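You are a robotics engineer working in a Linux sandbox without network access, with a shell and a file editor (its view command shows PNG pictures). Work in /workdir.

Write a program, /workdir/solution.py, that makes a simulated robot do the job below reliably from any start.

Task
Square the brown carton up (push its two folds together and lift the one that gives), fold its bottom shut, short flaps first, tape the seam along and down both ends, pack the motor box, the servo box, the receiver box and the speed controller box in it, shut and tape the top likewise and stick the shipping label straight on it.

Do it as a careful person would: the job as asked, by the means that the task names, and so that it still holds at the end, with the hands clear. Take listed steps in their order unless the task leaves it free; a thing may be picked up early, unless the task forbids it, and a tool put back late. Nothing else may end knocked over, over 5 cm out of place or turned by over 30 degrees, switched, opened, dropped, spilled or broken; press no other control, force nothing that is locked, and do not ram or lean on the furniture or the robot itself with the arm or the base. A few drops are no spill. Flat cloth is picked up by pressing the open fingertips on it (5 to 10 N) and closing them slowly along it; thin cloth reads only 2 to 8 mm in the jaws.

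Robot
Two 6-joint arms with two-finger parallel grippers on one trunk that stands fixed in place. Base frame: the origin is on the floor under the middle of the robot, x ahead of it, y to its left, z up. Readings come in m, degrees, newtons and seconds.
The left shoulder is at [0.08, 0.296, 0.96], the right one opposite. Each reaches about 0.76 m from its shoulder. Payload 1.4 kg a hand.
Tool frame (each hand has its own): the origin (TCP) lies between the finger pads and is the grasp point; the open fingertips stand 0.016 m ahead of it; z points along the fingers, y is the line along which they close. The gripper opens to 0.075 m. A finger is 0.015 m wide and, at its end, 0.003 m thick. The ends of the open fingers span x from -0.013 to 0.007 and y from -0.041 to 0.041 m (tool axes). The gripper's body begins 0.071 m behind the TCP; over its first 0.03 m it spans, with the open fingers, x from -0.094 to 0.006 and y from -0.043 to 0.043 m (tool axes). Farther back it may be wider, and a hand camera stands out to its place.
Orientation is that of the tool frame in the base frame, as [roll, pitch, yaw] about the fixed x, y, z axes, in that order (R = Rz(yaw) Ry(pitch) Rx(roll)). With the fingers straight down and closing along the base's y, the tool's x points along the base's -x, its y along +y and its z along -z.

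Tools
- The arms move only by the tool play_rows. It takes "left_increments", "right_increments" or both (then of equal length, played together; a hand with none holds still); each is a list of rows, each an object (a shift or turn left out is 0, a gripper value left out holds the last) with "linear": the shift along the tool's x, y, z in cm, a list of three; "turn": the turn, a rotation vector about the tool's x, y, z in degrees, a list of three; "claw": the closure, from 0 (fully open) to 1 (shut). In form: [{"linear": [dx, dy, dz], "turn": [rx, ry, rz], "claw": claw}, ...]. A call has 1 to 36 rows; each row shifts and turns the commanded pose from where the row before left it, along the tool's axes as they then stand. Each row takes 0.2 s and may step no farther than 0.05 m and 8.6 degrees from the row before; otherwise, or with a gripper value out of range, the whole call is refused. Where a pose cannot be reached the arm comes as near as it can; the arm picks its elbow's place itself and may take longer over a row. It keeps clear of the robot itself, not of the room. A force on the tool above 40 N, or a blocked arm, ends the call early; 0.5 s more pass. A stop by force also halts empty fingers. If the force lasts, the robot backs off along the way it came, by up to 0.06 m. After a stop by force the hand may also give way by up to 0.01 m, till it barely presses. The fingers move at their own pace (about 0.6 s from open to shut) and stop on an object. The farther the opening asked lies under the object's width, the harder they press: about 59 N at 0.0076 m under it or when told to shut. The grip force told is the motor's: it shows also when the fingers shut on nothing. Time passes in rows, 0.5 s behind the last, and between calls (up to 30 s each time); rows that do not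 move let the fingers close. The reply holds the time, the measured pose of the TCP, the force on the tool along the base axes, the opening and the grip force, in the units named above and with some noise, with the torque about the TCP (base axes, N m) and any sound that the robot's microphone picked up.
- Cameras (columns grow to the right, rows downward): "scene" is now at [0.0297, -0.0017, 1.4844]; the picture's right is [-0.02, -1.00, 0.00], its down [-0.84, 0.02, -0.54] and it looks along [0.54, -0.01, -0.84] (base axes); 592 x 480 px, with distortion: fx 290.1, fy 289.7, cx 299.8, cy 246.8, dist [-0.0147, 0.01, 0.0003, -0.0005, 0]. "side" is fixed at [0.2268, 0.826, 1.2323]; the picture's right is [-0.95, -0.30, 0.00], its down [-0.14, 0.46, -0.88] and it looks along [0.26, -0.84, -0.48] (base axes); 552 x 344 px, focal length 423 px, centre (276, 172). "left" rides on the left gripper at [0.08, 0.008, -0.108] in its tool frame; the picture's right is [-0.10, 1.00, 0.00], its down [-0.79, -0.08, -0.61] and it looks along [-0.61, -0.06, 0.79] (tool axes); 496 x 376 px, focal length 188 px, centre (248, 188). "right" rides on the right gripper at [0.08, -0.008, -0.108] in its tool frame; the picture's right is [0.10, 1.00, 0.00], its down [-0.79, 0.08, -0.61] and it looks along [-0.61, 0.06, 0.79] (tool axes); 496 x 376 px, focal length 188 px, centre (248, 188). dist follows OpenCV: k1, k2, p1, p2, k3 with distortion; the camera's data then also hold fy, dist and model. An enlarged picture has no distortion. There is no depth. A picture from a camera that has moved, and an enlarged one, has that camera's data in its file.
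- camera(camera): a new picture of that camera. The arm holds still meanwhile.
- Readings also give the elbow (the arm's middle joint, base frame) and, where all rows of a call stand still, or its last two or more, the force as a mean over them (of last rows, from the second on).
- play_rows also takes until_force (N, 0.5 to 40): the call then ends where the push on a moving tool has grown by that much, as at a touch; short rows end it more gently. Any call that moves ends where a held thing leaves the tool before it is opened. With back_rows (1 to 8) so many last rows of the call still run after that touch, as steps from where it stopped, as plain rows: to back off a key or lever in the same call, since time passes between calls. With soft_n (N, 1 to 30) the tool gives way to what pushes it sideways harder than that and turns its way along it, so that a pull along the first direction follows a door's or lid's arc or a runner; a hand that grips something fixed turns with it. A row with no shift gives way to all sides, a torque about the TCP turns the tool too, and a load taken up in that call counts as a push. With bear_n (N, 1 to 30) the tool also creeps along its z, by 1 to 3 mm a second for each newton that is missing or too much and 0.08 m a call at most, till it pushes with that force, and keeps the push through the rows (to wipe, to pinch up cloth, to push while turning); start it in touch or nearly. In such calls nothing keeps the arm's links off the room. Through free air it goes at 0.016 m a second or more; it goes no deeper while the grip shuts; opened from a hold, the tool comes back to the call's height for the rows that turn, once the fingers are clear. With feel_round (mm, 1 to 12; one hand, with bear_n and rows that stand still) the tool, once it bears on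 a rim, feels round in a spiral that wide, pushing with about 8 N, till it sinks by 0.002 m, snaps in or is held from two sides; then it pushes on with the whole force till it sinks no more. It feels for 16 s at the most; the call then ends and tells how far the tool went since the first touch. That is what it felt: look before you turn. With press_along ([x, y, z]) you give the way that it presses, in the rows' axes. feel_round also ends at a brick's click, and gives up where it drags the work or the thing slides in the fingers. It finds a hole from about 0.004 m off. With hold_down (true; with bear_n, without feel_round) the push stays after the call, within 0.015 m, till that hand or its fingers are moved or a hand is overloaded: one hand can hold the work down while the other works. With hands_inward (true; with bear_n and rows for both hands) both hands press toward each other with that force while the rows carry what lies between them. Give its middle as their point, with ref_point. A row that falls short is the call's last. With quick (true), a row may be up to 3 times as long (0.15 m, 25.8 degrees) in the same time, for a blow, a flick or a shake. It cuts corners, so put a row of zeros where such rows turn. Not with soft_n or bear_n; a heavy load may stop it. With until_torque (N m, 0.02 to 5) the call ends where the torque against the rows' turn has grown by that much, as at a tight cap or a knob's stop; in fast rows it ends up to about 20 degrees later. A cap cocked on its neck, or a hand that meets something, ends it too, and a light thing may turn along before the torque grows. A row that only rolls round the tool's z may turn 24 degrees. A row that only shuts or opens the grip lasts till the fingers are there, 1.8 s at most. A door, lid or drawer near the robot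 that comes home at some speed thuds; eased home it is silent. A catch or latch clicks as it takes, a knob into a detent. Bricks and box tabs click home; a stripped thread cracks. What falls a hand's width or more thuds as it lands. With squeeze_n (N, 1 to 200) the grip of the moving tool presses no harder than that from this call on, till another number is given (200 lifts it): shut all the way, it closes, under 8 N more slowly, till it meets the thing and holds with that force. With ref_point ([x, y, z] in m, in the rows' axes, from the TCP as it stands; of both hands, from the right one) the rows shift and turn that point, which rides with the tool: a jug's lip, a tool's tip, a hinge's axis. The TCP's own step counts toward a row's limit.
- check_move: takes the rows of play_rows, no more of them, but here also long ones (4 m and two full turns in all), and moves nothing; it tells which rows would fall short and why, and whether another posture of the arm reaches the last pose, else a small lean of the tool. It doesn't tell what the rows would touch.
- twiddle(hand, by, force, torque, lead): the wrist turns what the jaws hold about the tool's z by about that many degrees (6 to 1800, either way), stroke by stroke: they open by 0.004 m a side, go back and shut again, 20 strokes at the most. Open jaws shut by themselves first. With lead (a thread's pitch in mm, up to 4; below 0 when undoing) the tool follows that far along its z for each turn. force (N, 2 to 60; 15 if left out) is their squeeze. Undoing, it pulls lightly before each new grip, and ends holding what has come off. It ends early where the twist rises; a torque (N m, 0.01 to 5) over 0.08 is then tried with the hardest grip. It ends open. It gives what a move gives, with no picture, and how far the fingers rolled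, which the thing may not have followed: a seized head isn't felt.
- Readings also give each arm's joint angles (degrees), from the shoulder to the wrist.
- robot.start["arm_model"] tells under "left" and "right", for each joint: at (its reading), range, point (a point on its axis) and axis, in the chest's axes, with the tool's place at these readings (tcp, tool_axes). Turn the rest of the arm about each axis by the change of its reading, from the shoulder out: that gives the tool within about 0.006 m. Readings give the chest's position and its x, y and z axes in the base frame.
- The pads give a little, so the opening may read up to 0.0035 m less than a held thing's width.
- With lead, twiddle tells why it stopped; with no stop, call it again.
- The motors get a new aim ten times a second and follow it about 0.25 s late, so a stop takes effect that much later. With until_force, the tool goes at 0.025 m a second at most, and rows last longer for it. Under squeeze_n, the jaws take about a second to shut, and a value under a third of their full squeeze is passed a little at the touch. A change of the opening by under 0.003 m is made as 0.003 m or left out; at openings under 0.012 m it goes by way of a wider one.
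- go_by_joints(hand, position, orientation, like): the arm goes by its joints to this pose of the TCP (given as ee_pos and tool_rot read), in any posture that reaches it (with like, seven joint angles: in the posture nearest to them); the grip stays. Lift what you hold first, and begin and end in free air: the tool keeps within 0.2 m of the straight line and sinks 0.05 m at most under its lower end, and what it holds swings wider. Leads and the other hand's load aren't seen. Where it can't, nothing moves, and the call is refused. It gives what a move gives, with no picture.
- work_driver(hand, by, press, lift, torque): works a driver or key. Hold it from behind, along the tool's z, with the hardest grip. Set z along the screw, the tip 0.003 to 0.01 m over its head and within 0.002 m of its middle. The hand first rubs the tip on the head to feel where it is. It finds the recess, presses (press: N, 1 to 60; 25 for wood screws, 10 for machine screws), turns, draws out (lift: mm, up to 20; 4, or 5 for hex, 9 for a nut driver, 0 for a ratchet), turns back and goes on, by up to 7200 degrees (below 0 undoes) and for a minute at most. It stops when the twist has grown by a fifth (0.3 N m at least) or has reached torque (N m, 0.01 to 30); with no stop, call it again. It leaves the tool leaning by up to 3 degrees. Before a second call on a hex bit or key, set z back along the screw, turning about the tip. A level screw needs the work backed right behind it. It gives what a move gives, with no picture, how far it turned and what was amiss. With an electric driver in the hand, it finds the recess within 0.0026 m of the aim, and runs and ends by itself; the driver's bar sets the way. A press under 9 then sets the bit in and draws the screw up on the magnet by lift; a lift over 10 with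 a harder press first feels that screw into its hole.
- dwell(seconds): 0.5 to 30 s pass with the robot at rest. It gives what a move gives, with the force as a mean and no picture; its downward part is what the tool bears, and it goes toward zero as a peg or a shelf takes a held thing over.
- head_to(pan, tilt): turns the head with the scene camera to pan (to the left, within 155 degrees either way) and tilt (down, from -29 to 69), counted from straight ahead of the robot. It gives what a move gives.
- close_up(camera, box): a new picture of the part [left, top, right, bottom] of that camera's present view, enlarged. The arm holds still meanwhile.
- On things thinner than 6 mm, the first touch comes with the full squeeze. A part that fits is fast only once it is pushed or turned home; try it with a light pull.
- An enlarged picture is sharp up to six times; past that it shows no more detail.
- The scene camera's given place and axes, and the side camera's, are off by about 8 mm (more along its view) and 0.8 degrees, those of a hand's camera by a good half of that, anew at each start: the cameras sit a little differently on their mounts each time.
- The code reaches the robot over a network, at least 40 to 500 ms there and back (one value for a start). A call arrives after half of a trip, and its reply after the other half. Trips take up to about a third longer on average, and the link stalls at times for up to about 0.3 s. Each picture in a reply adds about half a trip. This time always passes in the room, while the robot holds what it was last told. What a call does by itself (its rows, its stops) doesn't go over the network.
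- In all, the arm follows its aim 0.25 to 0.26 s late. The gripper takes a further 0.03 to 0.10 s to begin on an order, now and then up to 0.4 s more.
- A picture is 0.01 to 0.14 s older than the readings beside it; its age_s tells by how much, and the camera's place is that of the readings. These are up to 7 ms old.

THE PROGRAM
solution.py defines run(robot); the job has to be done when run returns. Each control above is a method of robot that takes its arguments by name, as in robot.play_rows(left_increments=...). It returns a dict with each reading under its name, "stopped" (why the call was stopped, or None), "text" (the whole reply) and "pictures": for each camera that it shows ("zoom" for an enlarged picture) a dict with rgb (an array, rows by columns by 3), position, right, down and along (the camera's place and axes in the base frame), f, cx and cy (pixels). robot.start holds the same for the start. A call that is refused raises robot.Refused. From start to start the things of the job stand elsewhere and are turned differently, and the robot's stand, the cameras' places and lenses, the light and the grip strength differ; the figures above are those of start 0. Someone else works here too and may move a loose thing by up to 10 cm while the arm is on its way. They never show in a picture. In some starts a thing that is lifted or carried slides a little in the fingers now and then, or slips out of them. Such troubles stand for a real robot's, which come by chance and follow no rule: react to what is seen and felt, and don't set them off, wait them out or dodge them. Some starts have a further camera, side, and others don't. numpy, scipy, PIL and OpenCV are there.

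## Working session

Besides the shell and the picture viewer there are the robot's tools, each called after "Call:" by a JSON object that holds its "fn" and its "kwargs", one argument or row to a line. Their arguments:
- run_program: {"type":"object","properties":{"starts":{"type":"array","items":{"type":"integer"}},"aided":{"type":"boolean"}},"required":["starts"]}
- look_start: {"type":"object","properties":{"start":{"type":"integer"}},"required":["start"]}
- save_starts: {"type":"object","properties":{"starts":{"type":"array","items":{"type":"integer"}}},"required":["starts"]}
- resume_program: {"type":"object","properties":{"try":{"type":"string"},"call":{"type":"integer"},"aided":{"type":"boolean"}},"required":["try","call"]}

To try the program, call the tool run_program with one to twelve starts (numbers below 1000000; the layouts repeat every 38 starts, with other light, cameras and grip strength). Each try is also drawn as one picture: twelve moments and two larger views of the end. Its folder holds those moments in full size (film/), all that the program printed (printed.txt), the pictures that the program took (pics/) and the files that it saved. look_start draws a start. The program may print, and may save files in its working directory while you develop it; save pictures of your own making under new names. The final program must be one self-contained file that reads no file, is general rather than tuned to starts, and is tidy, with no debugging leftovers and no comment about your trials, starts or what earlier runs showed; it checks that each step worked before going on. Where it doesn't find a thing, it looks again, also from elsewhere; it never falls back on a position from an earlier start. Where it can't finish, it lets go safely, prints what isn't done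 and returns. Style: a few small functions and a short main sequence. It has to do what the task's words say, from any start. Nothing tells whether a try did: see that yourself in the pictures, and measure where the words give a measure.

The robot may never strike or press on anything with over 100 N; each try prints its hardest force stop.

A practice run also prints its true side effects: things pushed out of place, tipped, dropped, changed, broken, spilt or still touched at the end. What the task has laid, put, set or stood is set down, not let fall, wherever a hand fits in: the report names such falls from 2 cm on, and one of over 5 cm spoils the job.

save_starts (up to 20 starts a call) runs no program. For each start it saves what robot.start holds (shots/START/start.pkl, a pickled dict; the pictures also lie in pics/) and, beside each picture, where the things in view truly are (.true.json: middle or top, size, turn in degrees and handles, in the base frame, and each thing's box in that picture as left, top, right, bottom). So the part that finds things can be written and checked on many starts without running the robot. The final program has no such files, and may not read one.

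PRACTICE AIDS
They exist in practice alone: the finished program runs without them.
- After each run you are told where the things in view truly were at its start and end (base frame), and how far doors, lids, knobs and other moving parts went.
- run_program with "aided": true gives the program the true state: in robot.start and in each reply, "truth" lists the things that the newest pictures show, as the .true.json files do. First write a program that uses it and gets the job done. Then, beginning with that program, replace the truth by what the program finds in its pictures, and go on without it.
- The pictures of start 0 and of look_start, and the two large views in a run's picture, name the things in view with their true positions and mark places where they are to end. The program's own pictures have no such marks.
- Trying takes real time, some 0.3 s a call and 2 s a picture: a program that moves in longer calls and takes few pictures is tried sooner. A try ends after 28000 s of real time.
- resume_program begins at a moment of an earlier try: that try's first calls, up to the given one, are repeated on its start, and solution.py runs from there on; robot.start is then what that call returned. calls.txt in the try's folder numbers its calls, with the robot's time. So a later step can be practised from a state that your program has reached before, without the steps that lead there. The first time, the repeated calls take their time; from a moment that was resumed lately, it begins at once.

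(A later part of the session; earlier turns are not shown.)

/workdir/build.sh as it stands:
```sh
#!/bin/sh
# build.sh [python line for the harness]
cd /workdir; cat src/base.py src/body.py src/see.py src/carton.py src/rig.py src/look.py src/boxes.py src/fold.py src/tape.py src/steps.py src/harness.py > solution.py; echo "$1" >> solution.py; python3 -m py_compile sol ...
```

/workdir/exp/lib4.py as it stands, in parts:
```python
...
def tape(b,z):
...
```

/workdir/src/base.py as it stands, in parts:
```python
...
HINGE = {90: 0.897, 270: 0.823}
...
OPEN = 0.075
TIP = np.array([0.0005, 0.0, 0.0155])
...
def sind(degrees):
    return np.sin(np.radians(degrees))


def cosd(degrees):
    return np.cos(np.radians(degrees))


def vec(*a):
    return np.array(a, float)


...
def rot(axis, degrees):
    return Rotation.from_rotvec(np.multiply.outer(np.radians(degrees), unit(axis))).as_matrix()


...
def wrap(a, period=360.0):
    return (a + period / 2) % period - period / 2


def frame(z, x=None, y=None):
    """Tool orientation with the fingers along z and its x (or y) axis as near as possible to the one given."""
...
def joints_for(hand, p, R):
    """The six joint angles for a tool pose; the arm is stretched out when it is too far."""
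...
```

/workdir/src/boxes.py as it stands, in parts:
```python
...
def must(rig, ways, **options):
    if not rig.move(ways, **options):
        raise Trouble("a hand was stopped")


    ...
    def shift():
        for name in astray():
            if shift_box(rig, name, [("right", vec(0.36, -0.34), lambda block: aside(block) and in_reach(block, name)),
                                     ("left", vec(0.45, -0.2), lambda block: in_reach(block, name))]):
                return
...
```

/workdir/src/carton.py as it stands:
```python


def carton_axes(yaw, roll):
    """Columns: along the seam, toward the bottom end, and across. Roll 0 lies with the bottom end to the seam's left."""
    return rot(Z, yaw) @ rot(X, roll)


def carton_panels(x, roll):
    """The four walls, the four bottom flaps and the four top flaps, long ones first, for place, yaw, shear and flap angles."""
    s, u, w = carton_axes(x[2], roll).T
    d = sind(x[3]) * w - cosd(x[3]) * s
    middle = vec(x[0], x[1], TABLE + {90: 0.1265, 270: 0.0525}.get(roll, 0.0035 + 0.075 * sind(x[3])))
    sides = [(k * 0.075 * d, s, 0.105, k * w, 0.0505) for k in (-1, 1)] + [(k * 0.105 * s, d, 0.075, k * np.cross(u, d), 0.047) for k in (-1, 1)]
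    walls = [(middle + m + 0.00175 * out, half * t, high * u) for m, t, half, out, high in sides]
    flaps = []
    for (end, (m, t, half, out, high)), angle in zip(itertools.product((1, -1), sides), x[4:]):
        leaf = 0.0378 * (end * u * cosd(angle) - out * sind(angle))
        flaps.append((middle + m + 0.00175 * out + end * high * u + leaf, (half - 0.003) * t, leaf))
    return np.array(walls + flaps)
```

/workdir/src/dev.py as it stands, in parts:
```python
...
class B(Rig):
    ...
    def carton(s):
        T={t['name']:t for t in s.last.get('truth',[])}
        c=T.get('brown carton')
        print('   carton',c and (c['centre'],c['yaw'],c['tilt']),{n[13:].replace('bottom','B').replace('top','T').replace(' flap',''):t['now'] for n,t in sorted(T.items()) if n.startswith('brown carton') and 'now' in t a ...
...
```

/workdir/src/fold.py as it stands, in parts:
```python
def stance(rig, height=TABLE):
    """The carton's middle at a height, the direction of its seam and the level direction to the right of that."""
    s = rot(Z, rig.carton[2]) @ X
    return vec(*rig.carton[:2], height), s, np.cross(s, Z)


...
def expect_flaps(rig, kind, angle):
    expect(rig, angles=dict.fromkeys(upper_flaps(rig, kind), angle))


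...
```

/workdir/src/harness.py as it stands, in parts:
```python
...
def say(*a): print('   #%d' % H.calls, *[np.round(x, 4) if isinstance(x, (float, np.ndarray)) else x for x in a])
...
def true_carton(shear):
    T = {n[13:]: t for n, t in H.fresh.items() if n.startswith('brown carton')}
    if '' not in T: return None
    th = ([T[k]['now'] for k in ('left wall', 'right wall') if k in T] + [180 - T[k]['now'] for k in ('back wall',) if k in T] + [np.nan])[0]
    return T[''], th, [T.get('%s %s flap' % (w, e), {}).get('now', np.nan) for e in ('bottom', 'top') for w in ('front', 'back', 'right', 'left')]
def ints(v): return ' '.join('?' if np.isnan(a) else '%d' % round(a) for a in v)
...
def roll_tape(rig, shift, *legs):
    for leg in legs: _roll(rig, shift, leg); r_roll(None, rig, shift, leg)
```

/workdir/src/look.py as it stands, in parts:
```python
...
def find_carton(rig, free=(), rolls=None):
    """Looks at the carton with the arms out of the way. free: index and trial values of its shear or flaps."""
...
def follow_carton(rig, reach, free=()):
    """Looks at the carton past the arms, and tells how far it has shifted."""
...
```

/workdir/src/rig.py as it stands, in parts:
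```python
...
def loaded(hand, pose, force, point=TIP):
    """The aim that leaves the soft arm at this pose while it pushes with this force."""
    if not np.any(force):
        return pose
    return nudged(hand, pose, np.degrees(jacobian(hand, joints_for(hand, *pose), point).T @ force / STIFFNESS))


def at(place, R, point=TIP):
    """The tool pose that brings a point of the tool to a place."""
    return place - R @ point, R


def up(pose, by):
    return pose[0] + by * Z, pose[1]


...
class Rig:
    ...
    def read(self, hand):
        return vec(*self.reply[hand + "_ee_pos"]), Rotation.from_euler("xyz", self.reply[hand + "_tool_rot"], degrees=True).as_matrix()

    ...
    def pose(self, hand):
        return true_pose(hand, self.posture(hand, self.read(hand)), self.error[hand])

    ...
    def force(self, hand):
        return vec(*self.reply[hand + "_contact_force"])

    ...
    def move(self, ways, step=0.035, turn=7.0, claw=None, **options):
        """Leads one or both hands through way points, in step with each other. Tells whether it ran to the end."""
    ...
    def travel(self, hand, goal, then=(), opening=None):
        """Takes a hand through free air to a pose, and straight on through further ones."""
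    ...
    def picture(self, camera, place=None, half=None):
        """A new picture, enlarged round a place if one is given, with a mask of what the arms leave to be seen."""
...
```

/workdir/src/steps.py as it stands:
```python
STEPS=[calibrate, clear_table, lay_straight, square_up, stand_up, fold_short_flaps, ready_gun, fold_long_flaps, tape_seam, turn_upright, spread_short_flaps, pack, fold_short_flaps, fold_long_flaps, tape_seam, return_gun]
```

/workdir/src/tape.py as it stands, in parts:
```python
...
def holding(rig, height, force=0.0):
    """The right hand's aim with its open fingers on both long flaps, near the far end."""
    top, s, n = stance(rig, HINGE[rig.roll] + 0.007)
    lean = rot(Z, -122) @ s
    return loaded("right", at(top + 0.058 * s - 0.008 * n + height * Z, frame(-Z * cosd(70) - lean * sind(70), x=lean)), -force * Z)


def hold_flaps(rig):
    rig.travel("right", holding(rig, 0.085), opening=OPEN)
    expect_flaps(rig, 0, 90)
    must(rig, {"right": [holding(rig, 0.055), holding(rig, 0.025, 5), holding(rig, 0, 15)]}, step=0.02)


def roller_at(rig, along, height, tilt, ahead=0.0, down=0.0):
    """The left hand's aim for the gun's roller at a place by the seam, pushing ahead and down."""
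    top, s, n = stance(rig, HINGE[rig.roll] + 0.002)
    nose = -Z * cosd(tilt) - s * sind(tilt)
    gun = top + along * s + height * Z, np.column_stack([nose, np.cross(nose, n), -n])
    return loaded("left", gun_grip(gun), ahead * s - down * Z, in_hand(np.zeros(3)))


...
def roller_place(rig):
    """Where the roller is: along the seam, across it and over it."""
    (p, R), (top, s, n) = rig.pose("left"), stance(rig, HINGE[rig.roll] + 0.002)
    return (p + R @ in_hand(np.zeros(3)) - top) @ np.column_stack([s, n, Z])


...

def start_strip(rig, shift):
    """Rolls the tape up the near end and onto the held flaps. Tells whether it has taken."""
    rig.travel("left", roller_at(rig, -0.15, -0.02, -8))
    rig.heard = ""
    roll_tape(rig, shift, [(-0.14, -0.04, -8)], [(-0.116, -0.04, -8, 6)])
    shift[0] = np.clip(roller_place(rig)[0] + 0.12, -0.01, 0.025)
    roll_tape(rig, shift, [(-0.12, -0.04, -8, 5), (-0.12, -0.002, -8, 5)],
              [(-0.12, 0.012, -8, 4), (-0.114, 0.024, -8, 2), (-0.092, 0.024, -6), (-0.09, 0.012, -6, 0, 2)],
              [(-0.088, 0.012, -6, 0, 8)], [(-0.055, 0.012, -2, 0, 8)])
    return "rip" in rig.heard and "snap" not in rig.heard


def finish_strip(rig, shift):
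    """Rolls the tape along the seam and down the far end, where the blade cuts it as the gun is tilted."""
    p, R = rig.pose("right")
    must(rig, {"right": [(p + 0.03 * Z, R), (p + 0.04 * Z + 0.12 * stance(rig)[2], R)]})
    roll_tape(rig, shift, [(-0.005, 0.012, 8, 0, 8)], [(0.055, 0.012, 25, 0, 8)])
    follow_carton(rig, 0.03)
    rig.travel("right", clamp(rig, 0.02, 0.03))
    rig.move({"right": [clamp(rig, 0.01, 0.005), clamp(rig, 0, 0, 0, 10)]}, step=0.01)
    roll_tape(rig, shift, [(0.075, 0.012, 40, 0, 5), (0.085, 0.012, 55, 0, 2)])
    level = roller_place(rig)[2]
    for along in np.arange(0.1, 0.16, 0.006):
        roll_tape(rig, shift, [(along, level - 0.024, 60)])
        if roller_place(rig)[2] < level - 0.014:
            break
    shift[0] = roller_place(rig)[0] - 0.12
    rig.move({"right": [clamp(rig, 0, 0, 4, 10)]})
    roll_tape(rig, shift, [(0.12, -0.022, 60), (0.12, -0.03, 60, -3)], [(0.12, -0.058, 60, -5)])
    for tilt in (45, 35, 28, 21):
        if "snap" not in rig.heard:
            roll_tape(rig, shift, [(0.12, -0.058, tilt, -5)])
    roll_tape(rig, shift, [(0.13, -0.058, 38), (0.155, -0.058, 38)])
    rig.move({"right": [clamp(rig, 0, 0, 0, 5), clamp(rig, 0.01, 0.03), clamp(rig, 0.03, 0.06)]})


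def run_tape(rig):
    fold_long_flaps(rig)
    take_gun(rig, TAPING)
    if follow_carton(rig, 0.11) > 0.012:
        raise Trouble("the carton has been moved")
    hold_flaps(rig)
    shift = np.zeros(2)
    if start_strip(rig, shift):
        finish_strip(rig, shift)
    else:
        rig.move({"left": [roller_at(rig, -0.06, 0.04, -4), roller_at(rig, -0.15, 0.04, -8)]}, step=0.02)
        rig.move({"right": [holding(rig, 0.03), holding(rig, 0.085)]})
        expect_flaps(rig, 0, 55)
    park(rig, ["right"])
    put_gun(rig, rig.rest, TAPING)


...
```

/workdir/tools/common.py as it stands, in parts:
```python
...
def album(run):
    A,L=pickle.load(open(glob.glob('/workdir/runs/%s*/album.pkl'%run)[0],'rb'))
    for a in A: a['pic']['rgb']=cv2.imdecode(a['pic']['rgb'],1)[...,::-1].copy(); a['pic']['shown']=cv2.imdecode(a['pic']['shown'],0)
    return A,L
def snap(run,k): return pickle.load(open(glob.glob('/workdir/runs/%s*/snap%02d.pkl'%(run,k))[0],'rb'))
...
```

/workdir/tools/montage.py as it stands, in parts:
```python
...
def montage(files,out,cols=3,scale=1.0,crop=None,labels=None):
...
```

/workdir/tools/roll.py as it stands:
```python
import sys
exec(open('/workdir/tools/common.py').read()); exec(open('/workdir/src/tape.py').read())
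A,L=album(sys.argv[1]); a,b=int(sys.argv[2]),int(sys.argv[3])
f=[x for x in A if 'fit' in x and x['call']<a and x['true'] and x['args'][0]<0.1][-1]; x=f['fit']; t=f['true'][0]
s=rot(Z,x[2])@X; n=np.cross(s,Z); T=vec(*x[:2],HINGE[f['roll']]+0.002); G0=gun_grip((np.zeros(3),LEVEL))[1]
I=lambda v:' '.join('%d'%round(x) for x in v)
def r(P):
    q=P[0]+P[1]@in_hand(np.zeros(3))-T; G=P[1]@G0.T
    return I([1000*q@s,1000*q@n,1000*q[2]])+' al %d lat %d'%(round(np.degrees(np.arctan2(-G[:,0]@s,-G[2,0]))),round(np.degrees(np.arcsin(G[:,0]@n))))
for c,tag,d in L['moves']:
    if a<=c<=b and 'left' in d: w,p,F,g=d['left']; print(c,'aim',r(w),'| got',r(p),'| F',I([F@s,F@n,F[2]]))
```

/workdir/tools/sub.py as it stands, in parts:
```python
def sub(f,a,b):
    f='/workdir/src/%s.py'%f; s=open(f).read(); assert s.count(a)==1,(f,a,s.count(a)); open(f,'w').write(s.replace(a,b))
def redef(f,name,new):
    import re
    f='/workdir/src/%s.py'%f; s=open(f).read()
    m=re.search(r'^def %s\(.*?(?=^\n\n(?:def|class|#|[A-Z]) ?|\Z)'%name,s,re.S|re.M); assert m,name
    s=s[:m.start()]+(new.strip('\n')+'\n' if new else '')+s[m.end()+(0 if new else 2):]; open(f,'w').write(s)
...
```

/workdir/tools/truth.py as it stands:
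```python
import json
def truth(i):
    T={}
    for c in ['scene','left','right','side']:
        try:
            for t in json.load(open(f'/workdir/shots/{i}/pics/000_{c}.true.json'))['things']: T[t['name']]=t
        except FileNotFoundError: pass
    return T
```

```bash
cd /workdir && python3 tools/roll.py 087_start0 277 298; python3 tools/roll.py 086_start0 277 300; cat runs/087_start0/calls.txt | sed -n 262,292p | cut -c1-200; cat tools/common.py
```

```text
279 aim -151 -1 -20 al -8 lat 0 | got -146 -3 -21 al -9 lat 0 | F 1 -3 -3
280 aim -141 -1 -40 al -8 lat 0 | got -137 -4 -40 al -8 lat -1 | F -1 0 -3
281 aim -67 -13 -33 al -16 lat -2 | got -112 -2 -41 al -9 lat -1 | F -7 1 -3
282 aim -71 -10 3 al -15 lat -2 | got -112 -1 -7 al -8 lat -1 | F -5 1 -7
283 aim -85 -7 3 al -6 lat -2 | got -107 3 7 al -2 lat 0 | F -3 2 2
284 aim -90 -42 -23 al -4 lat -8 | got -114 -13 -7 al 0 lat -3 | F -4 0 0
285 aim -63 -35 -24 al 1 lat -8 | got -112 -40 -29 al 9 lat -9 | F -6 -1 -8
287 aim -16 -16 -15 al 12 lat -6 | got -14 -19 -18 al 12 lat -7 | F 0 2 -2
288 aim 65 13 -4 al 25 lat -2 | got 59 9 -6 al 26 lat -3 | F -6 -5 -6
292 aim 101 20 4 al 53 lat 0 | got 105 21 1 al 52 lat 1 | F -7 -4 -4
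293 aim 108 10 -23 al 60 lat 0 | got 111 10 -27 al 59 lat 0 | F -4 -2 -3
295 aim 92 -6 -17 al 64 lat -2 | got 95 -6 -19 al 64 lat -2 | F 7 3 -5
296 aim 80 -8 -35 al 68 lat -4 | got 83 -8 -39 al 66 lat -3 | F -2 -2 -2
297 aim 146 12 -58 al 38 lat 0 | got 150 13 -59 al 37 lat 0 | F -7 -3 -5
278 aim -151 -1 -20 al -8 lat 0 | got -146 -2 -21 al -9 lat 0 | F 1 -4 -5
279 aim -141 -1 -40 al -8 lat 0 | got -137 -3 -40 al -8 lat 0 | F 0 0 -1
280 aim -67 -14 -33 al -16 lat -2 | got -104 -3 -40 al -10 lat 0 | F -6 1 0
281 aim -63 -9 3 al -15 lat -2 | got -97 -3 -6 al -9 lat -1 | F -5 0 -8
282 aim -77 -6 3 al -6 lat -2 | got -73 2 12 al -6 lat 0 | F -1 2 0
283 aim -82 -41 -23 al -4 lat -8 | got -73 -1 10 al -6 lat 0 | F 0 1 5
284 aim -55 -42 -24 al 1 lat -8 | got -43 -1 9 al -2 lat 0 | F -3 -2 1
286 aim -14 -30 -15 al 12 lat -6 | got -2 -1 9 al 9 lat -1 | F -3 -2 0
287 aim 67 -8 -4 al 25 lat -2 | got 62 -2 8 al 25 lat -1 | F -5 -2 -1
291 aim 139 14 -5 al 32 lat -1 | got 137 14 2 al 32 lat -1 | F -4 -3 -5
292 aim 157 15 -8 al 60 lat -2 | got 161 14 -11 al 59 lat -1 | F -11 -4 -5
294 aim 107 -6 20 al 69 lat -6 | got 138 7 3 al 62 lat -2 | F 14 3 1
295 aim 106 -3 -32 al 69 lat -6 | got 132 21 -4 al 71 lat 2 | F 10 -6 14
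296 aim 89 -12 -33 al 56 lat -6 | got 129 20 -5 al 55 lat 3 | F 14 -1 21
297 aim 79 -19 -39 al 48 lat -6 | got 130 17 -7 al 41 lat 3 | F 10 0 26
298 aim 73 -23 -45 al 41 lat -5 | got 138 6 -34 al 30 lat 1 | F 10 2 13
299 aim 186 4 -60 al 38 lat -1 | got 187 4 -59 al 37 lat -1 | F -8 -3 -5
262 613.1 s close_up
263 613.4 s close_up
264 616.1 s close_up
265 616.3 s close_up
266 618.8 s close_up
267 623.8 s close_up
268 630.5 s play_rows
269 630.7 s camera
270 631.7 s play_rows
271 632.5 s play_rows
272 634.0 s play_rows
273 635.2 s play_rows
274 637.1 s play_rows
275 637.2 s close_up
276 646.2 s play_rows
277 648.0 s play_rows
278 650.3 s play_rows
279 658.4 s play_rows
280 659.7 s play_rows
281 661.5 s play_rows
282 663.4 s play_rows
283 666.1 s play_rows
284 667.5 s play_rows
285 669.4 s play_rows
286 671.4 s play_rows
287 674.1 s play_rows
288 677.7 s play_rows
289 677.9 s close_up
290 683.0 s play_rows
291 685.0 s play_rows
292 688.9 s play_rows
import sys,pickle,json,glob
sys.path.insert(0,'/workdir/tools')
exec(open('/workdir/src/base.py').read()); exec(open('/workdir/src/see.py').read())
from PIL import Image,ImageDraw
from montage import montage
from truth import truth
np.set_printoptions(precision=4,suppress=True,linewidth=200)
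def load(png):
    p=json.load(open(png[:-4]+'.json')); p={k:(np.array(v) if isinstance(v,list) else v) for k,v in p.items()}
    p['rgb']=np.array(Image.open(png).convert('RGB')); return p
def start(i): return pickle.load(open(f'/workdir/shots/{i}/start.pkl','rb'))
def ortho(pic,z=0.72,x0=0.1,x1=0.95,y0=-0.65,y1=0.8,res=0.003):
    xs=np.arange(x1,x0,-res); ys=np.arange(y1,y0,-res)
    G=np.stack(np.meshgrid(xs,ys,[z],indexing='ij'),-1).reshape(-1,3)
    uv=project(pic,G).reshape(len(xs),len(ys),2).astype(np.float32)-0.5
    return cv2.remap(pic['rgb'],uv[...,0],uv[...,1],cv2.INTER_CUBIC)
exec(open('/workdir/src/body.py').read())
def Rrpy(a): return Rotation.from_euler('xyz',a,degrees=True).as_matrix()
def draw_balls(im,pic,Bs,col=(0,255,0)):
    uv=project(pic,Bs[:,:3]); z=(Bs[:,:3]-pic['position'])@pic['along']
    for (u,v),r,zz in zip(uv,Bs[:,3],z):
        if zz>0.03: cv2.circle(im,(int(u),int(v)),int(r*pic['f']/zz),col,1,cv2.LINE_AA)

exec(open('/workdir/src/rig.py').read())
exec(open('/workdir/src/carton.py').read())
def draw(E,panels,scale=1):
    im=cv2.resize(E.pic['rgb'],None,fx=scale,fy=scale); P,_=E.samples(panels,0.004)
    for u,v in project(E.pic,P)*scale: cv2.circle(im,(int(u),int(v)),1,(0,255,0),-1)
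    return Image.fromarray(im)
exec(open('/workdir/src/look.py').read())
def album(run):
    A,L=pickle.load(open(glob.glob('/workdir/runs/%s*/album.pkl'%run)[0],'rb'))
    for a in A: a['pic']['rgb']=cv2.imdecode(a['pic']['rgb'],1)[...,::-1].copy(); a['pic']['shown']=cv2.imdecode(a['pic']['shown'],0)
    return A,L
def snap(run,k): return pickle.load(open(glob.glob('/workdir/runs/%s*/snap%02d.pkl'%(run,k))[0],'rb'))
np.set_printoptions(legacy='1.25')
```

```bash
cd /workdir && cat > /tmp/h.py <<'EOF'
def flaps_now(rig):
    pic = rig.picture("scene", stance(rig, HINGE[rig.roll])[0], 0.2)
    t = true_carton(90)
    return ints(t[2]) if t else None
def trial(rig):
    find_carton(rig)
    for k in range(5):
        rig.travel("right", holding(rig, 0.085), opening=OPEN)
        top, s, n = stance(rig, HINGE[rig.roll])
        for h, f in ((0.055, 0), (0.025, 5), (0.012, 8), (0, 15)) if k == 0 else ():
            rig.move({"right": [holding(rig, h, f)]}, step=0.02)
            p, R = rig.pose("right")
            say(k, h, [ints(1000 * (p + R @ (TIP + y * Y) - top) @ np.column_stack([s, n, Z])) for y in (-0.0375, 0.0375)], ints(rig.force("right")), flaps_now(rig))
        if k:
            rig.move({"right": [holding(rig, 0.055), holding(rig, 0.025, 5), holding(rig, 0, 15)]}, step=0.02)
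            p, R = rig.pose("right")
            say(k, [ints(1000 * (p + R @ (TIP + y * Y) - top) @ np.column_stack([s, n, Z])) for y in (-0.0375, 0.0375)], ints(rig.force("right")), flaps_now(rig))
        if k < 2: rig.robot.camera(camera="side")
        rig.move({"right": [holding(rig, 0.03), holding(rig, 0.085)]})
        follow_carton(rig, 0.03)
STEPS[8] = trial
RESUME=(85,0,8); LAST=9
EOF
./build.sh "$(cat /tmp/h.py)"
```

```text
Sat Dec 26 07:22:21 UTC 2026
```

Call:
{"fn": "resume_program", "kwargs": {
  "try": "runs/085_start0",
  "call": 262,
  "aided": true
}}

```text
start 0: the program ran to its end; ended at 655 s after 35 calls; force stops 0; side effects: none; picture: runs/088_start0/film.png
truly, at the start (base frame, m): brown carton middle [0.41, 0.22, 0.722], turned -4.0 degrees; motor box middle [0.406, 0.032, 0.739], turned -177.0 degrees; brown carton inside top [0.407, 0.175, 0.798], turned -4.0 degrees; servo box middle [0.434, -0.137, 0.735], turned -73.0 degrees; receiver box middle [0.612, -0.155, 0.732], turned -17.0 degrees; speed controller box middle [0.387, -0.302, 0.734], turned 140.0 degrees; shipping label middle [0.557, 0.403, 0.795], turned -95.0 degrees; brown carton left wall middle [0.38, 0.222, 0.728], turned to 2.0 degrees (shut 90.0, open 0.0); brown carton left top flap middle [0.387, 0.307, 0.728], turned to 0.0 degrees (shut 90.0, open 0.0); brown carton left bottom flap middle [0.374, 0.137, 0.728], turned to 0.0 degrees (shut 90.0, open 0.0); hexacopter third motor middle [0.462, -0.669, 1.048], turned to -0.0 degrees (shut 0.0, open 360.0); brown carton front top flap middle [0.417, 0.308, 0.722], turned to 0.0 degrees (shut 90.0, open 0.0); brown carton front bottom flap middle [0.404, 0.131, 0.722], turned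 to 0.0 degrees (shut 90.0, open 0.0); brown carton back wall middle [0.56, 0.208, 0.731], turned to 178.0 degrees (shut 90.0, open 0.0); brown carton back top flap middle [0.567, 0.297, 0.731], turned to 0.0 degrees (shut 90.0, open 0.0); brown carton back bottom flap middle [0.553, 0.12, 0.731], turned to 0.0 degrees (shut 90.0, open 0.0)
truly, at the end (base frame, m): brown carton middle [0.414, 0.127, 0.846], turned -144.0 degrees; motor box middle [0.338, -0.364, 0.739], turned 166.0 degrees; brown carton inside top [0.459, 0.065, 0.891], turned -144.0 degrees; servo box middle [0.424, -0.392, 0.735], turned 15.0 degrees; receiver box middle [0.612, -0.162, 0.732], turned -9.0 degrees; speed controller box middle [0.387, -0.302, 0.734], turned 140.0 degrees; shipping label middle [0.557, 0.403, 0.795], turned -95.0 degrees; brown carton front bottom flap middle [0.432, 0.103, 0.92], turned to 53.2 degrees (shut 90.0, open 0.0); brown carton left bottom flap middle [0.511, 0.105, 0.894], turned to 89.0 degrees (shut 90.0, open 0.0); brown carton back bottom flap middle [0.482, 0.024, 0.92], turned to 53.2 degrees (shut 90.0, open 0.0); brown carton right bottom flap middle [0.402, 0.022, 0.894], turned to 89.2 degrees (shut 90.0, open 0.0); brown carton left wall middle [0.543, 0.127, 0.846], turned to 87.4 degrees (shut 90.0, open 0.0); brown carton back wall middle [0.5, 0.0, 0.846], turned to 92.6 degrees (shut 90.0, open 0.0); brown carton right wall middle [0.371, 0.0, 0.846], turned to 87.4 degrees (shut 90.0, open 0.0); brown carton left top flap middle [0.543, 0.127, 0.762], turned to 0.2 degrees (shut 90.0, open 0.0); brown carton front top flap middle [0.414, 0.127, 0.758], turned to 1.1 degrees (shut 90.0, open 0.0)
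truly, parts that move: brown carton left wall turns from 90 (shut) to 0 (open) degrees: 2 at the start, 2 to 91.7 on the way, 87.4 at the end; brown carton left top flap turns from 90 (shut) to 0 (open) degrees: 0 at the start, 0 to 0.2 on the way, 0.2 at the end; brown carton left bottom flap turns from 90 (shut) to 0 (open) degrees: 0 at the start, 0 to 91 on the way, 89 at the end; hexacopter third motor turns from 0 (shut) to 360 (open) degrees: -0 at the start, -0 to -0 on the way, -0 at the end; brown carton front top flap turns from 90 (shut) to 0 (open) degrees: 0 at the start, 0 to 2.2 on the way, 1.1 at the end; brown carton front bottom flap turns from 90 (shut) to 0 (open) degrees: 0 at the start, 0 to 90.3 on the way, 53.2 at the end; brown carton back wall turns from 90 (shut) to 0 (open) degrees: 178 at the start, 88.3 to 178 on the way, 92.6 at the end; brown carton back top flap turns from 90 (shut) to 0 (open) degrees: 0 at the start, 0 to 1.8 on the way, 1.3 at the end
   #263 carton r90 418 99 40 92 |  s0.16 err -2 -2 1 0 ?
   #267 0 0.055 ['90 11 62', '26 -28 62'] 2 1 3 53 53 88 88 1 2 ? 0
   #269 0 0.025 ['89 9 28', '25 -30 29'] -7 -3 4 62 70 89 89 1 ? ? 0
   #271 0 0.012 ['88 9 17', '24 -30 18'] -1 -1 11 69 78 89 89 1 ? ? 0
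   #273 0 0 ['88 12 0', '24 -28 1'] -2 -1 13 90 90 90 91 2 ? ? 0
   #276 carton r90 424 93 39 92 |  s0.12 err -3 -3 1 0 2 flaps 53 53 88 88 1 ? ? 0
   #279 1 ['87 11 0', '24 -29 1'] -1 -1 13 90 90 91 91 2 ? ? 0
   #282 carton r90 432 85 38 92 |  s0.09 err -4 -4 1 -1 3 flaps 53 53 88 88 1 ? ? 0
   #285 2 ['87 12 0', '24 -28 1'] -4 -1 13 90 90 91 90 1 ? ? 0
   #287 carton r90 440 78 38 92 |  s0.08 err -4 -4 1 0 4 flaps 53 53 89 89 1 ? ? 0
   #290 3 ['87 12 0', '24 -28 1'] 2 0 12 90 90 90 90 2 ? ? 0
   #292 carton r90 447 70 36 92 |  s0.07 err -6 -5 1 -1 4 flaps 53 53 89 89 1 ? ? 0
   #295 4 ['87 12 0', '24 -28 1'] -1 0 11 90 90 91 90 2 ? ? 0
   #297 carton r90 453 60 36 92 |  s0.07 err -8 -6 1 0 5 flaps 53 53 89 89 1 ? ? 0
== 9 trial done: call 297, clock 655, cpu 4
```

```bash
cd /workdir && cat > /tmp/a.py <<'EOF'
exec(open('/workdir/tools/common.py').read())
A,L=album('088_start0')
s=rot(Z,40)@X; n=np.cross(s,Z); p0=None
for a in A:
    t=a['truth'].get('brown carton')
    if t:
        c=vec(*t['centre']); p0=c if p0 is None else p0
        print(a['call'], ((c-p0)@np.column_stack([s,n])*1000).round(), t['yaw'])
ims=[Image.fromarray(a['pic']['rgb']) for a in A if a['call'] in (269,271,273)]
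ims+=[Image.open(f) for f in sorted(glob.glob('/workdir/runs/088_start0/pics/*side.png'))[-1:]]
montage(ims,'/workdir/v/b.png',cols=2) if 0 else None
import inspect; print(inspect.getsource(montage))
EOF
python3 /tmp/a.py
```

```text
263 [0. 0.] -140.0
267 [0. 0.] -140.0
269 [3. 5.] -141.0
271 [4. 7.] -142.0
273 [4. 6.] -142.0
276 [4. 9.] -141.0
279 [ 8. 15.] -143.0
282 [ 8. 20.] -141.0
285 [10. 27.] -143.0
287 [10. 30.] -142.0
290 [13. 37.] -145.0
292 [14. 41.] -143.0
295 [16. 48.] -145.0
297 [15. 53.] -144.0
def montage(files,out,cols=3,scale=1.0,crop=None,labels=None):
    ims=[Image.open(f).convert('RGB') if isinstance(f,str) else f for f in files]
    if crop: ims=[i.crop(crop) for i in ims]
    ims=[i.resize((int(i.width*scale),int(i.height*scale)),Image.LANCZOS) for i in ims]
    w=max(i.width for i in ims);h=max(i.height for i in ims)
    rows=(len(ims)+cols-1)//cols
    M=Image.new('RGB',(w*cols,h*rows))
    for k,i in enumerate(ims):
        M.paste(i,((k%cols)*w,(k//cols)*h))
        t=labels[k] if labels else (files[k][-28:] if isinstance(files[k],str) else str(k))
        d=ImageDraw.Draw(M); d.rectangle([(k%cols)*w,(k//cols)*h,(k%cols)*w+6*len(t)+4,(k//cols)*h+12],fill='black'); d.text(((k%cols)*w+2,(k//cols)*h),t,fill='yellow')
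    M.save(out)
```

```bash
cd /workdir && cat > /tmp/e.py <<'EOF'
exec(open('/workdir/tools/sub.py').read())
redef('tape','holding','''def holding(rig, height, down=0.0, back=0.0, dip=0.0):
    """The right hand's aim with its open fingers on both long flaps, near the far end. dip: how far the left finger is turned down."""
    top, s, n = stance(rig, HINGE[rig.roll] + 0.007)
    lean = rot(Z, -122) @ s
    R = frame(-Z * cosd(70) - lean * sind(70), x=lean)
    return loaded("right", at(top + 0.058 * s - 0.008 * n + height * Z, R @ rot(Z, dip * np.sign(R[:, 1] @ n) * -1)), -down * Z - back * s)
''')
redef('tape','hold_flaps','''def hold_flaps(rig):
    """Presses the long flaps shut, the left one first, lest a fingertip get under it."""
    rig.travel("right", holding(rig, 0.085, dip=12), opening=OPEN)
    expect_flaps(rig, 0, 90)
    must(rig, {"right": [holding(rig, 0.06, dip=12), holding(rig, 0.03, 4, dip=12), holding(rig, 0.012, 7, dip=10), holding(rig, 0.003, 10), holding(rig, 0, 15)]}, step=0.02)
''')
EOF
python3 /tmp/e.py; cat tools/sub.py; cat > /tmp/a.py <<'EOF'
exec(open('/workdir/tools/common.py').read()); exec(open('/workdir/src/boxes.py').read()); exec(open('/workdir/src/fold.py').read()); exec(open('/workdir/src/tape.py').read())
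class G: pass
g=G(); g.__dict__.update(snap('085_start0',8)['rig'])
top,s,n=stance(g,HINGE[g.roll])
for dip in (0,12):
    p,R=holding(g,0,dip=dip); print([(1000*(p+R@(TIP+y*Y)-top)@np.column_stack([s,n,Z])).round() for y in (-0.0375,0.0375)], joints_for('right',p,R).round(), R[:,1]@n)
EOF
python3 /tmp/a.py
```

```text
def sub(f,a,b):
    f='/workdir/src/%s.py'%f; s=open(f).read(); assert s.count(a)==1,(f,a,s.count(a)); open(f,'w').write(s.replace(a,b))
def redef(f,name,new):
    import re
    f='/workdir/src/%s.py'%f; s=open(f).read()
    m=re.search(r'^def %s\(.*?(?=^\n\n(?:def|class|#|[A-Z]) ?|\Z)'%name,s,re.S|re.M); assert m,name
    s=s[:m.start()]+(new.strip('\n')+'\n' if new else '')+s[m.end()+(0 if new else 2):]; open(f,'w').write(s)
def add(f,new):
    open('/workdir/src/%s.py'%f,'a').write('\n\n'+new.strip('\n')+'\n')
[array([90., 12.,  7.]), array([ 26., -28.,   7.])] [ 35.  47.  76.   6.  33. -34.] -0.5299192642332047
[array([88., 14., -0.]), array([ 28., -30.,  14.])] [ 34.  49.  73.   8.  32. -23.] -0.5786439453854582
```

```bash
cd /workdir && cat > /tmp/e.py <<'EOF'
exec(open('/workdir/tools/sub.py').read())
sub('tape','''    R = frame(-Z * cosd(70) - lean * sind(70), x=lean)
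    return loaded("right", at(top + 0.058 * s - 0.008 * n + height * Z, R @ rot(Z, dip * np.sign(R[:, 1] @ n) * -1)), -down * Z - back * s)''',
'''    R = frame(-Z * cosd(70) - lean * sind(70), x=lean) @ rot(Z, -dip)
    return loaded("right", at(top + 0.058 * s - 0.008 * n + height * Z, R), -down * Z - back * s)''')
redef('tape','start_strip','''def start_strip(rig, shift):
    """Rolls the tape up the near end and onto the held flaps, and takes the holding hand away. Tells whether it has taken."""
    rig.travel("left", roller_at(rig, -0.15, -0.02, -8))
    rig.heard = ""
    roll_tape(rig, shift, [(-0.14, -0.04, -8)])
    rig.move({"right": [holding(rig, 0, 15, 2)]})
    roll_tape(rig, shift, [(-0.116, -0.04, -8, 5)])
    shift[0] = np.clip(roller_place(rig)[0] + 0.12, -0.01, 0.025)
    roll_tape(rig, shift, [(-0.12, -0.04, -8, 4.5), (-0.12, -0.002, -8, 4.5), (-0.12, 0.012, -8, 4), (-0.114, 0.024, -8, 2), (-0.092, 0.024, -6)])
    for height in (0.034, 0.044):
        if roller_place(rig)[0] < shift[0] - 0.106:
            roll_tape(rig, shift, [(-0.088, height, -6)])
    roll_tape(rig, shift, [(-0.088, 0.012, -6, 0, 2)])
    if roller_place(rig)[0] < shift[0] - 0.104:
        return False
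    roll_tape(rig, shift, [(-0.085, 0.012, -6, 0, 8)], [(-0.055, 0.012, -2, 0, 8)])
    p, R = rig.pose("right")
    must(rig, {"right": [(p + 0.035 * Z, R), (p + 0.06 * Z + 0.12 * stance(rig)[2], R)]})
    return "rip" in rig.heard and "snap" not in rig.heard
''')
sub('tape','''    p, R = rig.pose("right")
    must(rig, {"right": [(p + 0.03 * Z, R), (p + 0.04 * Z + 0.12 * stance(rig)[2], R)]})
    roll_tape(rig, shift, [(-0.005''','''    roll_tape(rig, shift, [(-0.005''')
sub('tape','''        rig.move({"left": [roller_at(rig, -0.06, 0.04, -4), roller_at(rig, -0.15, 0.04, -8)]}, step=0.02)
        rig.move({"right": [holding(rig, 0.03), holding(rig, 0.085)]})
''','''        rig.move({"left": [up(rig.pose("left"), 0.03), roller_at(rig, -0.15, 0.04, -8)]}, step=0.02)
        rig.move({"right": [up(rig.pose("right"), 0.07)]})
''')
EOF
python3 /tmp/e.py; cat >> src/harness.py <<'EOF'
def peek(rig):
    rig.picture("scene", stance(rig, HINGE[rig.roll])[0], 0.2); t = true_carton(90); top, s, n = stance(rig)
    if t: say('peek', ints(1000 * (vec(*t[0]['centre']) - carton_panels(rig.carton, rig.roll)[0, 0]) @ np.column_stack([s, n])), 'yaw', wrap(t[0]['yaw'] - rig.carton[2], 180).round(), 'flaps', ints(t[2]))
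EOF
./build.sh "RESUME=(85,0,8); LAST=9; ROLLS=1
spy_on('hold_flaps', lambda r, rig: peek(rig))
spy_on('start_strip', lambda r, rig, s: peek(rig))
spy_on('finish_strip', lambda r, rig, s: (peek(rig), rig.robot.camera(camera='side')))
"; LAST=9 python3 tools/dry.py 0 15 2>&1 | tail -12
```

```text
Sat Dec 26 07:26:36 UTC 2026
once more, since the left hand cannot reach [0.68 0.3  1.02]
15 calls 115 cpu 5 2
once more, since the left hand cannot reach [0.68 0.3  1.02]
0 calls 125 cpu 7 2
```

Call:
{"fn": "resume_program", "kwargs": {
  "try": "runs/085_start0",
  "call": 262,
  "aided": true
}}

```text
start 0: the program ran to its end; ended at 736 s after 58 calls; force stops 0; side effects: none; picture: runs/089_start0/film.png
truly, at the start (base frame, m): brown carton middle [0.41, 0.22, 0.722], turned -4.0 degrees; motor box middle [0.406, 0.032, 0.739], turned -177.0 degrees; brown carton inside top [0.407, 0.175, 0.798], turned -4.0 degrees; servo box middle [0.434, -0.137, 0.735], turned -73.0 degrees; receiver box middle [0.612, -0.155, 0.732], turned -17.0 degrees; speed controller box middle [0.387, -0.302, 0.734], turned 140.0 degrees; shipping label middle [0.557, 0.403, 0.795], turned -95.0 degrees; brown carton left wall middle [0.38, 0.222, 0.728], turned to 2.0 degrees (shut 90.0, open 0.0); brown carton left top flap middle [0.387, 0.307, 0.728], turned to 0.0 degrees (shut 90.0, open 0.0); brown carton left bottom flap middle [0.374, 0.137, 0.728], turned to 0.0 degrees (shut 90.0, open 0.0); hexacopter third motor middle [0.462, -0.669, 1.048], turned to -0.0 degrees (shut 0.0, open 360.0); brown carton front top flap middle [0.417, 0.308, 0.722], turned to 0.0 degrees (shut 90.0, open 0.0); brown carton front bottom flap middle [0.404,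 0.131, 0.722], turned to 0.0 degrees (shut 90.0, open 0.0); brown carton back wall middle [0.56, 0.208, 0.731], turned to 178.0 degrees (shut 90.0, open 0.0); brown carton back top flap middle [0.567, 0.297, 0.731], turned to 0.0 degrees (shut 90.0, open 0.0); brown carton back bottom flap middle [0.553, 0.12, 0.731], turned to 0.0 degrees (shut 90.0, open 0.0)
truly, at the end (base frame, m): brown carton middle [0.382, 0.158, 0.846], turned -140.0 degrees; motor box middle [0.338, -0.364, 0.739], turned 166.0 degrees; brown carton inside top [0.431, 0.1, 0.891], turned -140.0 degrees; servo box middle [0.424, -0.392, 0.735], turned 15.0 degrees; receiver box middle [0.612, -0.162, 0.732], turned -9.0 degrees; speed controller box middle [0.387, -0.302, 0.734], turned 140.0 degrees; shipping label middle [0.557, 0.403, 0.795], turned -95.0 degrees; red tape gun middle [0.337, 0.479, 0.749], turned 96.0 degrees; hexacopter third motor middle [0.462, -0.669, 1.048], turned to -0.0 degrees (shut 0.0, open 360.0)
truly, parts that move: brown carton left wall turns from 90 (shut) to 0 (open) degrees: 2 at the start, 2 to 91.7 on the way, 91.1 at the end; brown carton left top flap turns from 90 (shut) to 0 (open) degrees: 0 at the start, 0 to 0.2 on the way, 0.2 at the end; brown carton left bottom flap turns from 90 (shut) to 0 (open) degrees: 0 at the start, 0 to 90.1 on the way, 90 at the end; hexacopter third motor turns from 0 (shut) to 360 (open) degrees: -0 at the start, -0 to -0 on the way, -0 at the end; brown carton front top flap turns from 90 (shut) to 0 (open) degrees: 0 at the start, -1.3 to 1.4 on the way, -0.4 at the end; brown carton front bottom flap turns from 90 (shut) to 0 (open) degrees: 0 at the start, 0 to 90.3 on the way, 90.3 at the end; brown carton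 back wall turns from 90 (shut) to 0 (open) degrees: 178 at the start, 88.3 to 178 on the way, 88.9 at the end; brown carton back top flap turns from 90 (shut) to 0 (open) degrees: 0 at the start, 0 to 4.6 on the way, 3.2 at the end
   #266 carton r90 418 99 40 92 | 57 54 s0.17 err -1 -2 1 0 ?
   #267 note tape gun [0.3386 0.4662 0.749 ] [-0. -8.  0.] 0
   #269 handle 3 9 0 ('err', '1 -4 0', -0.9)
   #279 peek 2 10 yaw 0.0 flaps 90 89 90 90 ? ? ? 0
   #281 roller (-0.14, -0.04, -8) at -137 -2 -40 al -8 shift 0 2 gap 22
   #283 tape_seam heard: rip
   #283 roller (-0.116, -0.04, -8, 5) at -115 0 -41 al -8 shift 0 2 gap 22
   #284 tape_seam heard: rip
   #284 roller (-0.092, 0.024, -6) at -83 1 24 al -7 shift 5 1 gap 22
   #285 roller (-0.088, 0.012, -6, 0, 2) at -80 1 13 al -6 shift 5 1 gap 22
   #286 tape_seam heard: rip
   #286 roller (-0.085, 0.012, -6, 0, 8) at -80 -1 11 al -6 shift 5 1 gap 22
   #287 tape_seam heard: rip
   #287 roller (-0.055, 0.012, -2, 0, 8) at -53 1 10 al -1 shift 5 1 gap 22
   #289 peek 3 9 yaw 0.0 flaps 90 90 90 90 ? 5 ? 0
   #290 tape_seam heard: rip, rip
   #290 roller (-0.005, 0.012, 8, 0, 8) at -6 -1 10 al 9 shift 5 1 gap 22
   #291 tape_seam heard: rip, rip, rip
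   #291 roller (0.055, 0.012, 25, 0, 8) at 58 -2 9 al 25 shift 5 3 gap 22
   #292 carton r90 421 94 40 92 |  s0.09 err -2 -2 1 0 1 flaps 90 90 90 90 ? 3 ? ?
   #295 tape_seam heard: rip
   #295 roller (0.085, 0.012, 55, 0, 2) at 96 4 9 al 54 shift 5 0 gap 22
   #296 tape_seam heard: rip
   #296 roller (0.1, -0.015032151600697687, 60) at 91 -3 7 al 65 shift 5 2 gap 22
   #297 tape_seam heard: rip
   #297 roller (0.10600000000000001, -0.015032151600697687, 60) at 95 -2 7 al 66 shift 5 4 gap 22
   #298 roller (0.11200000000000002, -0.015032151600697687, 60) at 100 -1 7 al 65 shift 5 4 gap 22
   #299 roller (0.11800000000000002, -0.015032151600697687, 60) at 106 0 7 al 65 shift 5 4 gap 22
   #300 roller (0.12400000000000003, -0.015032151600697687, 60) at 113 -1 7 al 65 shift 5 5 gap 22
   #301 roller (0.13000000000000003, -0.015032151600697687, 60) at 137 3 -16 al 59 shift 5 2 gap 22
   #303 roller (0.12, -0.03, 60, -3) at 131 -2 -27 al 61 shift 17 3 gap 22
   #304 roller (0.12, -0.058, 60, -5) at 130 -2 -53 al 61 shift 17 5 gap 22
   #305 roller (0.12, -0.058, 45, -5) at 129 0 -57 al 47 shift 17 5 gap 22
   #306 tape_seam heard: snap
   #306 roller (0.12, -0.058, 35, -5) at 131 1 -56 al 37 shift 17 4 gap 22
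   #307 roller (0.155, -0.058, 38) at 177 4 -58 al 37 shift 17 1 gap 22
   #309 peek 13 3 yaw 0.0 flaps 90 90 90 90 ? ? 0 ?
   #317 note tape gun [0.338  0.4795 0.749 ] [-255.  246. -238.] 56
   #319 carton r90 431 99 40 90 |  s0.11 err 0 0 1 0 ?
== 9 tape_seam done: call 320, clock 733, cpu 12
```

```bash
cd /workdir && cat > /tmp/a.py <<'EOF'
exec(open('/workdir/tools/common.py').read())
A,L=album('089_start0')
ims=[Image.fromarray(a['pic']['rgb']) for a in A if a['call'] in (279,309,320)]
ims+=[Image.open(f) for f in sorted(glob.glob('/workdir/runs/089_start0/pics/*side.png'))[-1:]]
montage(ims,'/workdir/v/b.png',cols=2)
EOF
python3 /tmp/a.py; cat tools/dry.py
```

```text
import sys,time,traceback,glob,pickle,os
sys.path.insert(0,'/workdir/tools')
from truth import truth
exec(''.join(open('/workdir/src/%s.py'%n).read() for n in 'base body see carton rig look boxes fold tape label steps'.split() if os.path.exists('/workdir/src/%s.py'%n)))
np.set_printoptions(precision=3,suppress=True,linewidth=200,legacy='1.25')
class Fake:
    Refused=RuntimeError
    def __init__(s):
        s.P={h:pose_at(h,AWAY) for h in HANDS}; s.g={h:OPEN for h in HANDS}; s.width=0; s.calls=0; s.worst={}; s.start=s.reply()
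    def reply(s):
        r=dict(stopped=None,text='heard: rip',clock=0)
        for h in HANDS: r.update({h+'_ee_pos':s.P[h][0],h+'_tool_rot':Rotation.from_matrix(s.P[h][1]).as_euler('xyz',degrees=True),h+'_contact_force':[0,0,0],h+'_finger_gap':s.g[h]})
        return r
    def dwell(s,**k): return s.reply()
    def low(s,key,v):
        if v<s.worst.get(key,(9,))[0]: s.worst[key]=(v,[f.name for f in traceback.extract_stack() if f.filename=='<string>' and f.name not in ('<lambda>','must','move','persist','act','<module>')][-2:])
    def play_rows(s,left_increments=None,right_increments=None,**k):
        s.calls+=1; rig=s.rig; Q={}; n=len(left_increments or right_increments)
        for h,rows in (('left',left_increments),('right',right_increments)):
            Q[h]=[]
            for r in rows or [None]*n:
                if r:
                    p,R=s.P[h]; s.P[h]=p+R@vec(*r['linear'])/100,R@Rotation.from_rotvec(r['turn'],degrees=True).as_matrix()
                    if 'claw' in r: s.g[h]=max(OPEN*(1-r['claw']),s.width if h==s.hand else 0) if s.width else OPEN*(1-r['claw'])
                Q[h].append(joints_for(h,*s.P[h]))
        s.width=0; B={h:arm_balls(h,np.array(Q[h]),s.g[h],rig.load[h]) for h in HANDS}
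        for h,rows in (('left',left_increments),('right',right_increments)):
            if rows:
                s.low('joint'+h[0],margin(np.array(Q[h]))/1000)
                s.low('fixed',clearance(B[h],FIXED).min())
                for name,parts in rig.things.items():
                    if name not in ('table','carton',s.target): s.low(name,clearance(B[h],parts).min())
                nl=len(rig.load[h]); s.low('table',clearance(B[h][:,14:B[h].shape[1]-nl],[TABLE_BLOCK]).min())
        s.low('arms',min(clearance(B['left'][i],[],B['right'][i]) for i in range(n)))
        return s.reply()
def world(i):
    T=truth(i); robot=Fake(); rig=robot.rig=Rig(robot); robot.target=None
    pic=pickle.load(open(f'/workdir/shots/{i}/start.pkl','rb'))['pictures']['scene']; E=pickle.load(open('/workdir/v/lay.pkl','rb'))[i]
    rig.edges=E['edges']; rig.things['card']=[E['card']]
    for n in BOXES: note(rig,n,(vec(*E[n][0]),rot(Z,E[n][1]),vec(*BOXES[n][0])))
    note(rig,'label',(vec(*E['label'][0]),rot(Z,wrap(E['label'][1]+90,180))))
    G=rot(Z,E['gun'][1]); note(rig,'tape gun',(vec(*E['gun'][0])+G@vec(0.1415,-0.0505,0),G))
    c,y=E['carton']; note_carton(rig,np.r_[(vec(*c)+0.075*rot(Z,y)@X)[:2],y+180,2,np.zeros(8)],0)
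    return rig
Rig.picture=lambda rig,*a: rig
def find(rig,name,pictures=None): return note(rig,name,rig.seen[name])
def fit_carton(rig,*a): return rig.carton,rig.roll,1
def spot_box(rig,name,floor): rig.robot.target=name; return rig.seen[name]
def spot_handle(rig,gun): rig.robot.target='tape gun'; return gun
_grip=Rig.grip
def grip(rig,hand,opening,**k):
    t=rig.robot.target
    if opening==0 and t: rig.robot.hand=hand; rig.robot.width={'tape gun':0.022,'label':0.0001}.get(t) or 2*rig.seen[t][2][1]
    return _grip(rig,hand,opening,**k)
Rig.grip=grip
def in_carton(rig,name): rig.travel('right',slot_way(rig,name)[0]); return name not in rig.things
def taped(rig): return rig.carton[upper_flaps(rig,0)].min()>85
_shift=shift_box
def shift_box(rig,name,w):
    a=rig.seen[name][0]; r=_shift(rig,name,w); LOG.append(name[:3]+('%s>%s'%((a[:2]*100).round().astype(int),(r[0][:2]*100).round().astype(int)) if r else '!')); return r
if os.path.exists('/workdir/tools/dry_extra.py'): exec(open('/workdir/tools/dry_extra.py').read())
def go(i,last=99):
    global LOG
    LOG=[]; rig=world(i); t0=time.time(); out=[]
    for step in STEPS[1:last]:
        rig.robot.worst={}
        try: step(rig)
        except Exception as e:
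            out.append('FAIL %s %r %s'%(step.__name__,e,[f.name for f in traceback.extract_tb(e.__traceback__)][-3:])); break
        finally: out+=['%s:%s %d(%s)'%(step.__name__[:9],k[:6],round(v*1000),'/'.join(w)) for k,(v,w) in rig.robot.worst.items() if v<LIM]
    print(i,'calls',rig.robot.calls,'cpu %d'%(time.time()-t0),*(LOG if VERB else [len(LOG)]),*out,flush=True); return rig
LIM=float(os.environ.get('LIM',0.001)); VERB=int(os.environ.get('V',0))
if __name__=='__main__':
    import multiprocessing as mp
    def f(i): go(i,int(os.environ.get('LAST',99)))
    with mp.Pool(2) as P: P.map(f,[int(a) for a in sys.argv[1:]] or range(38),1)
```

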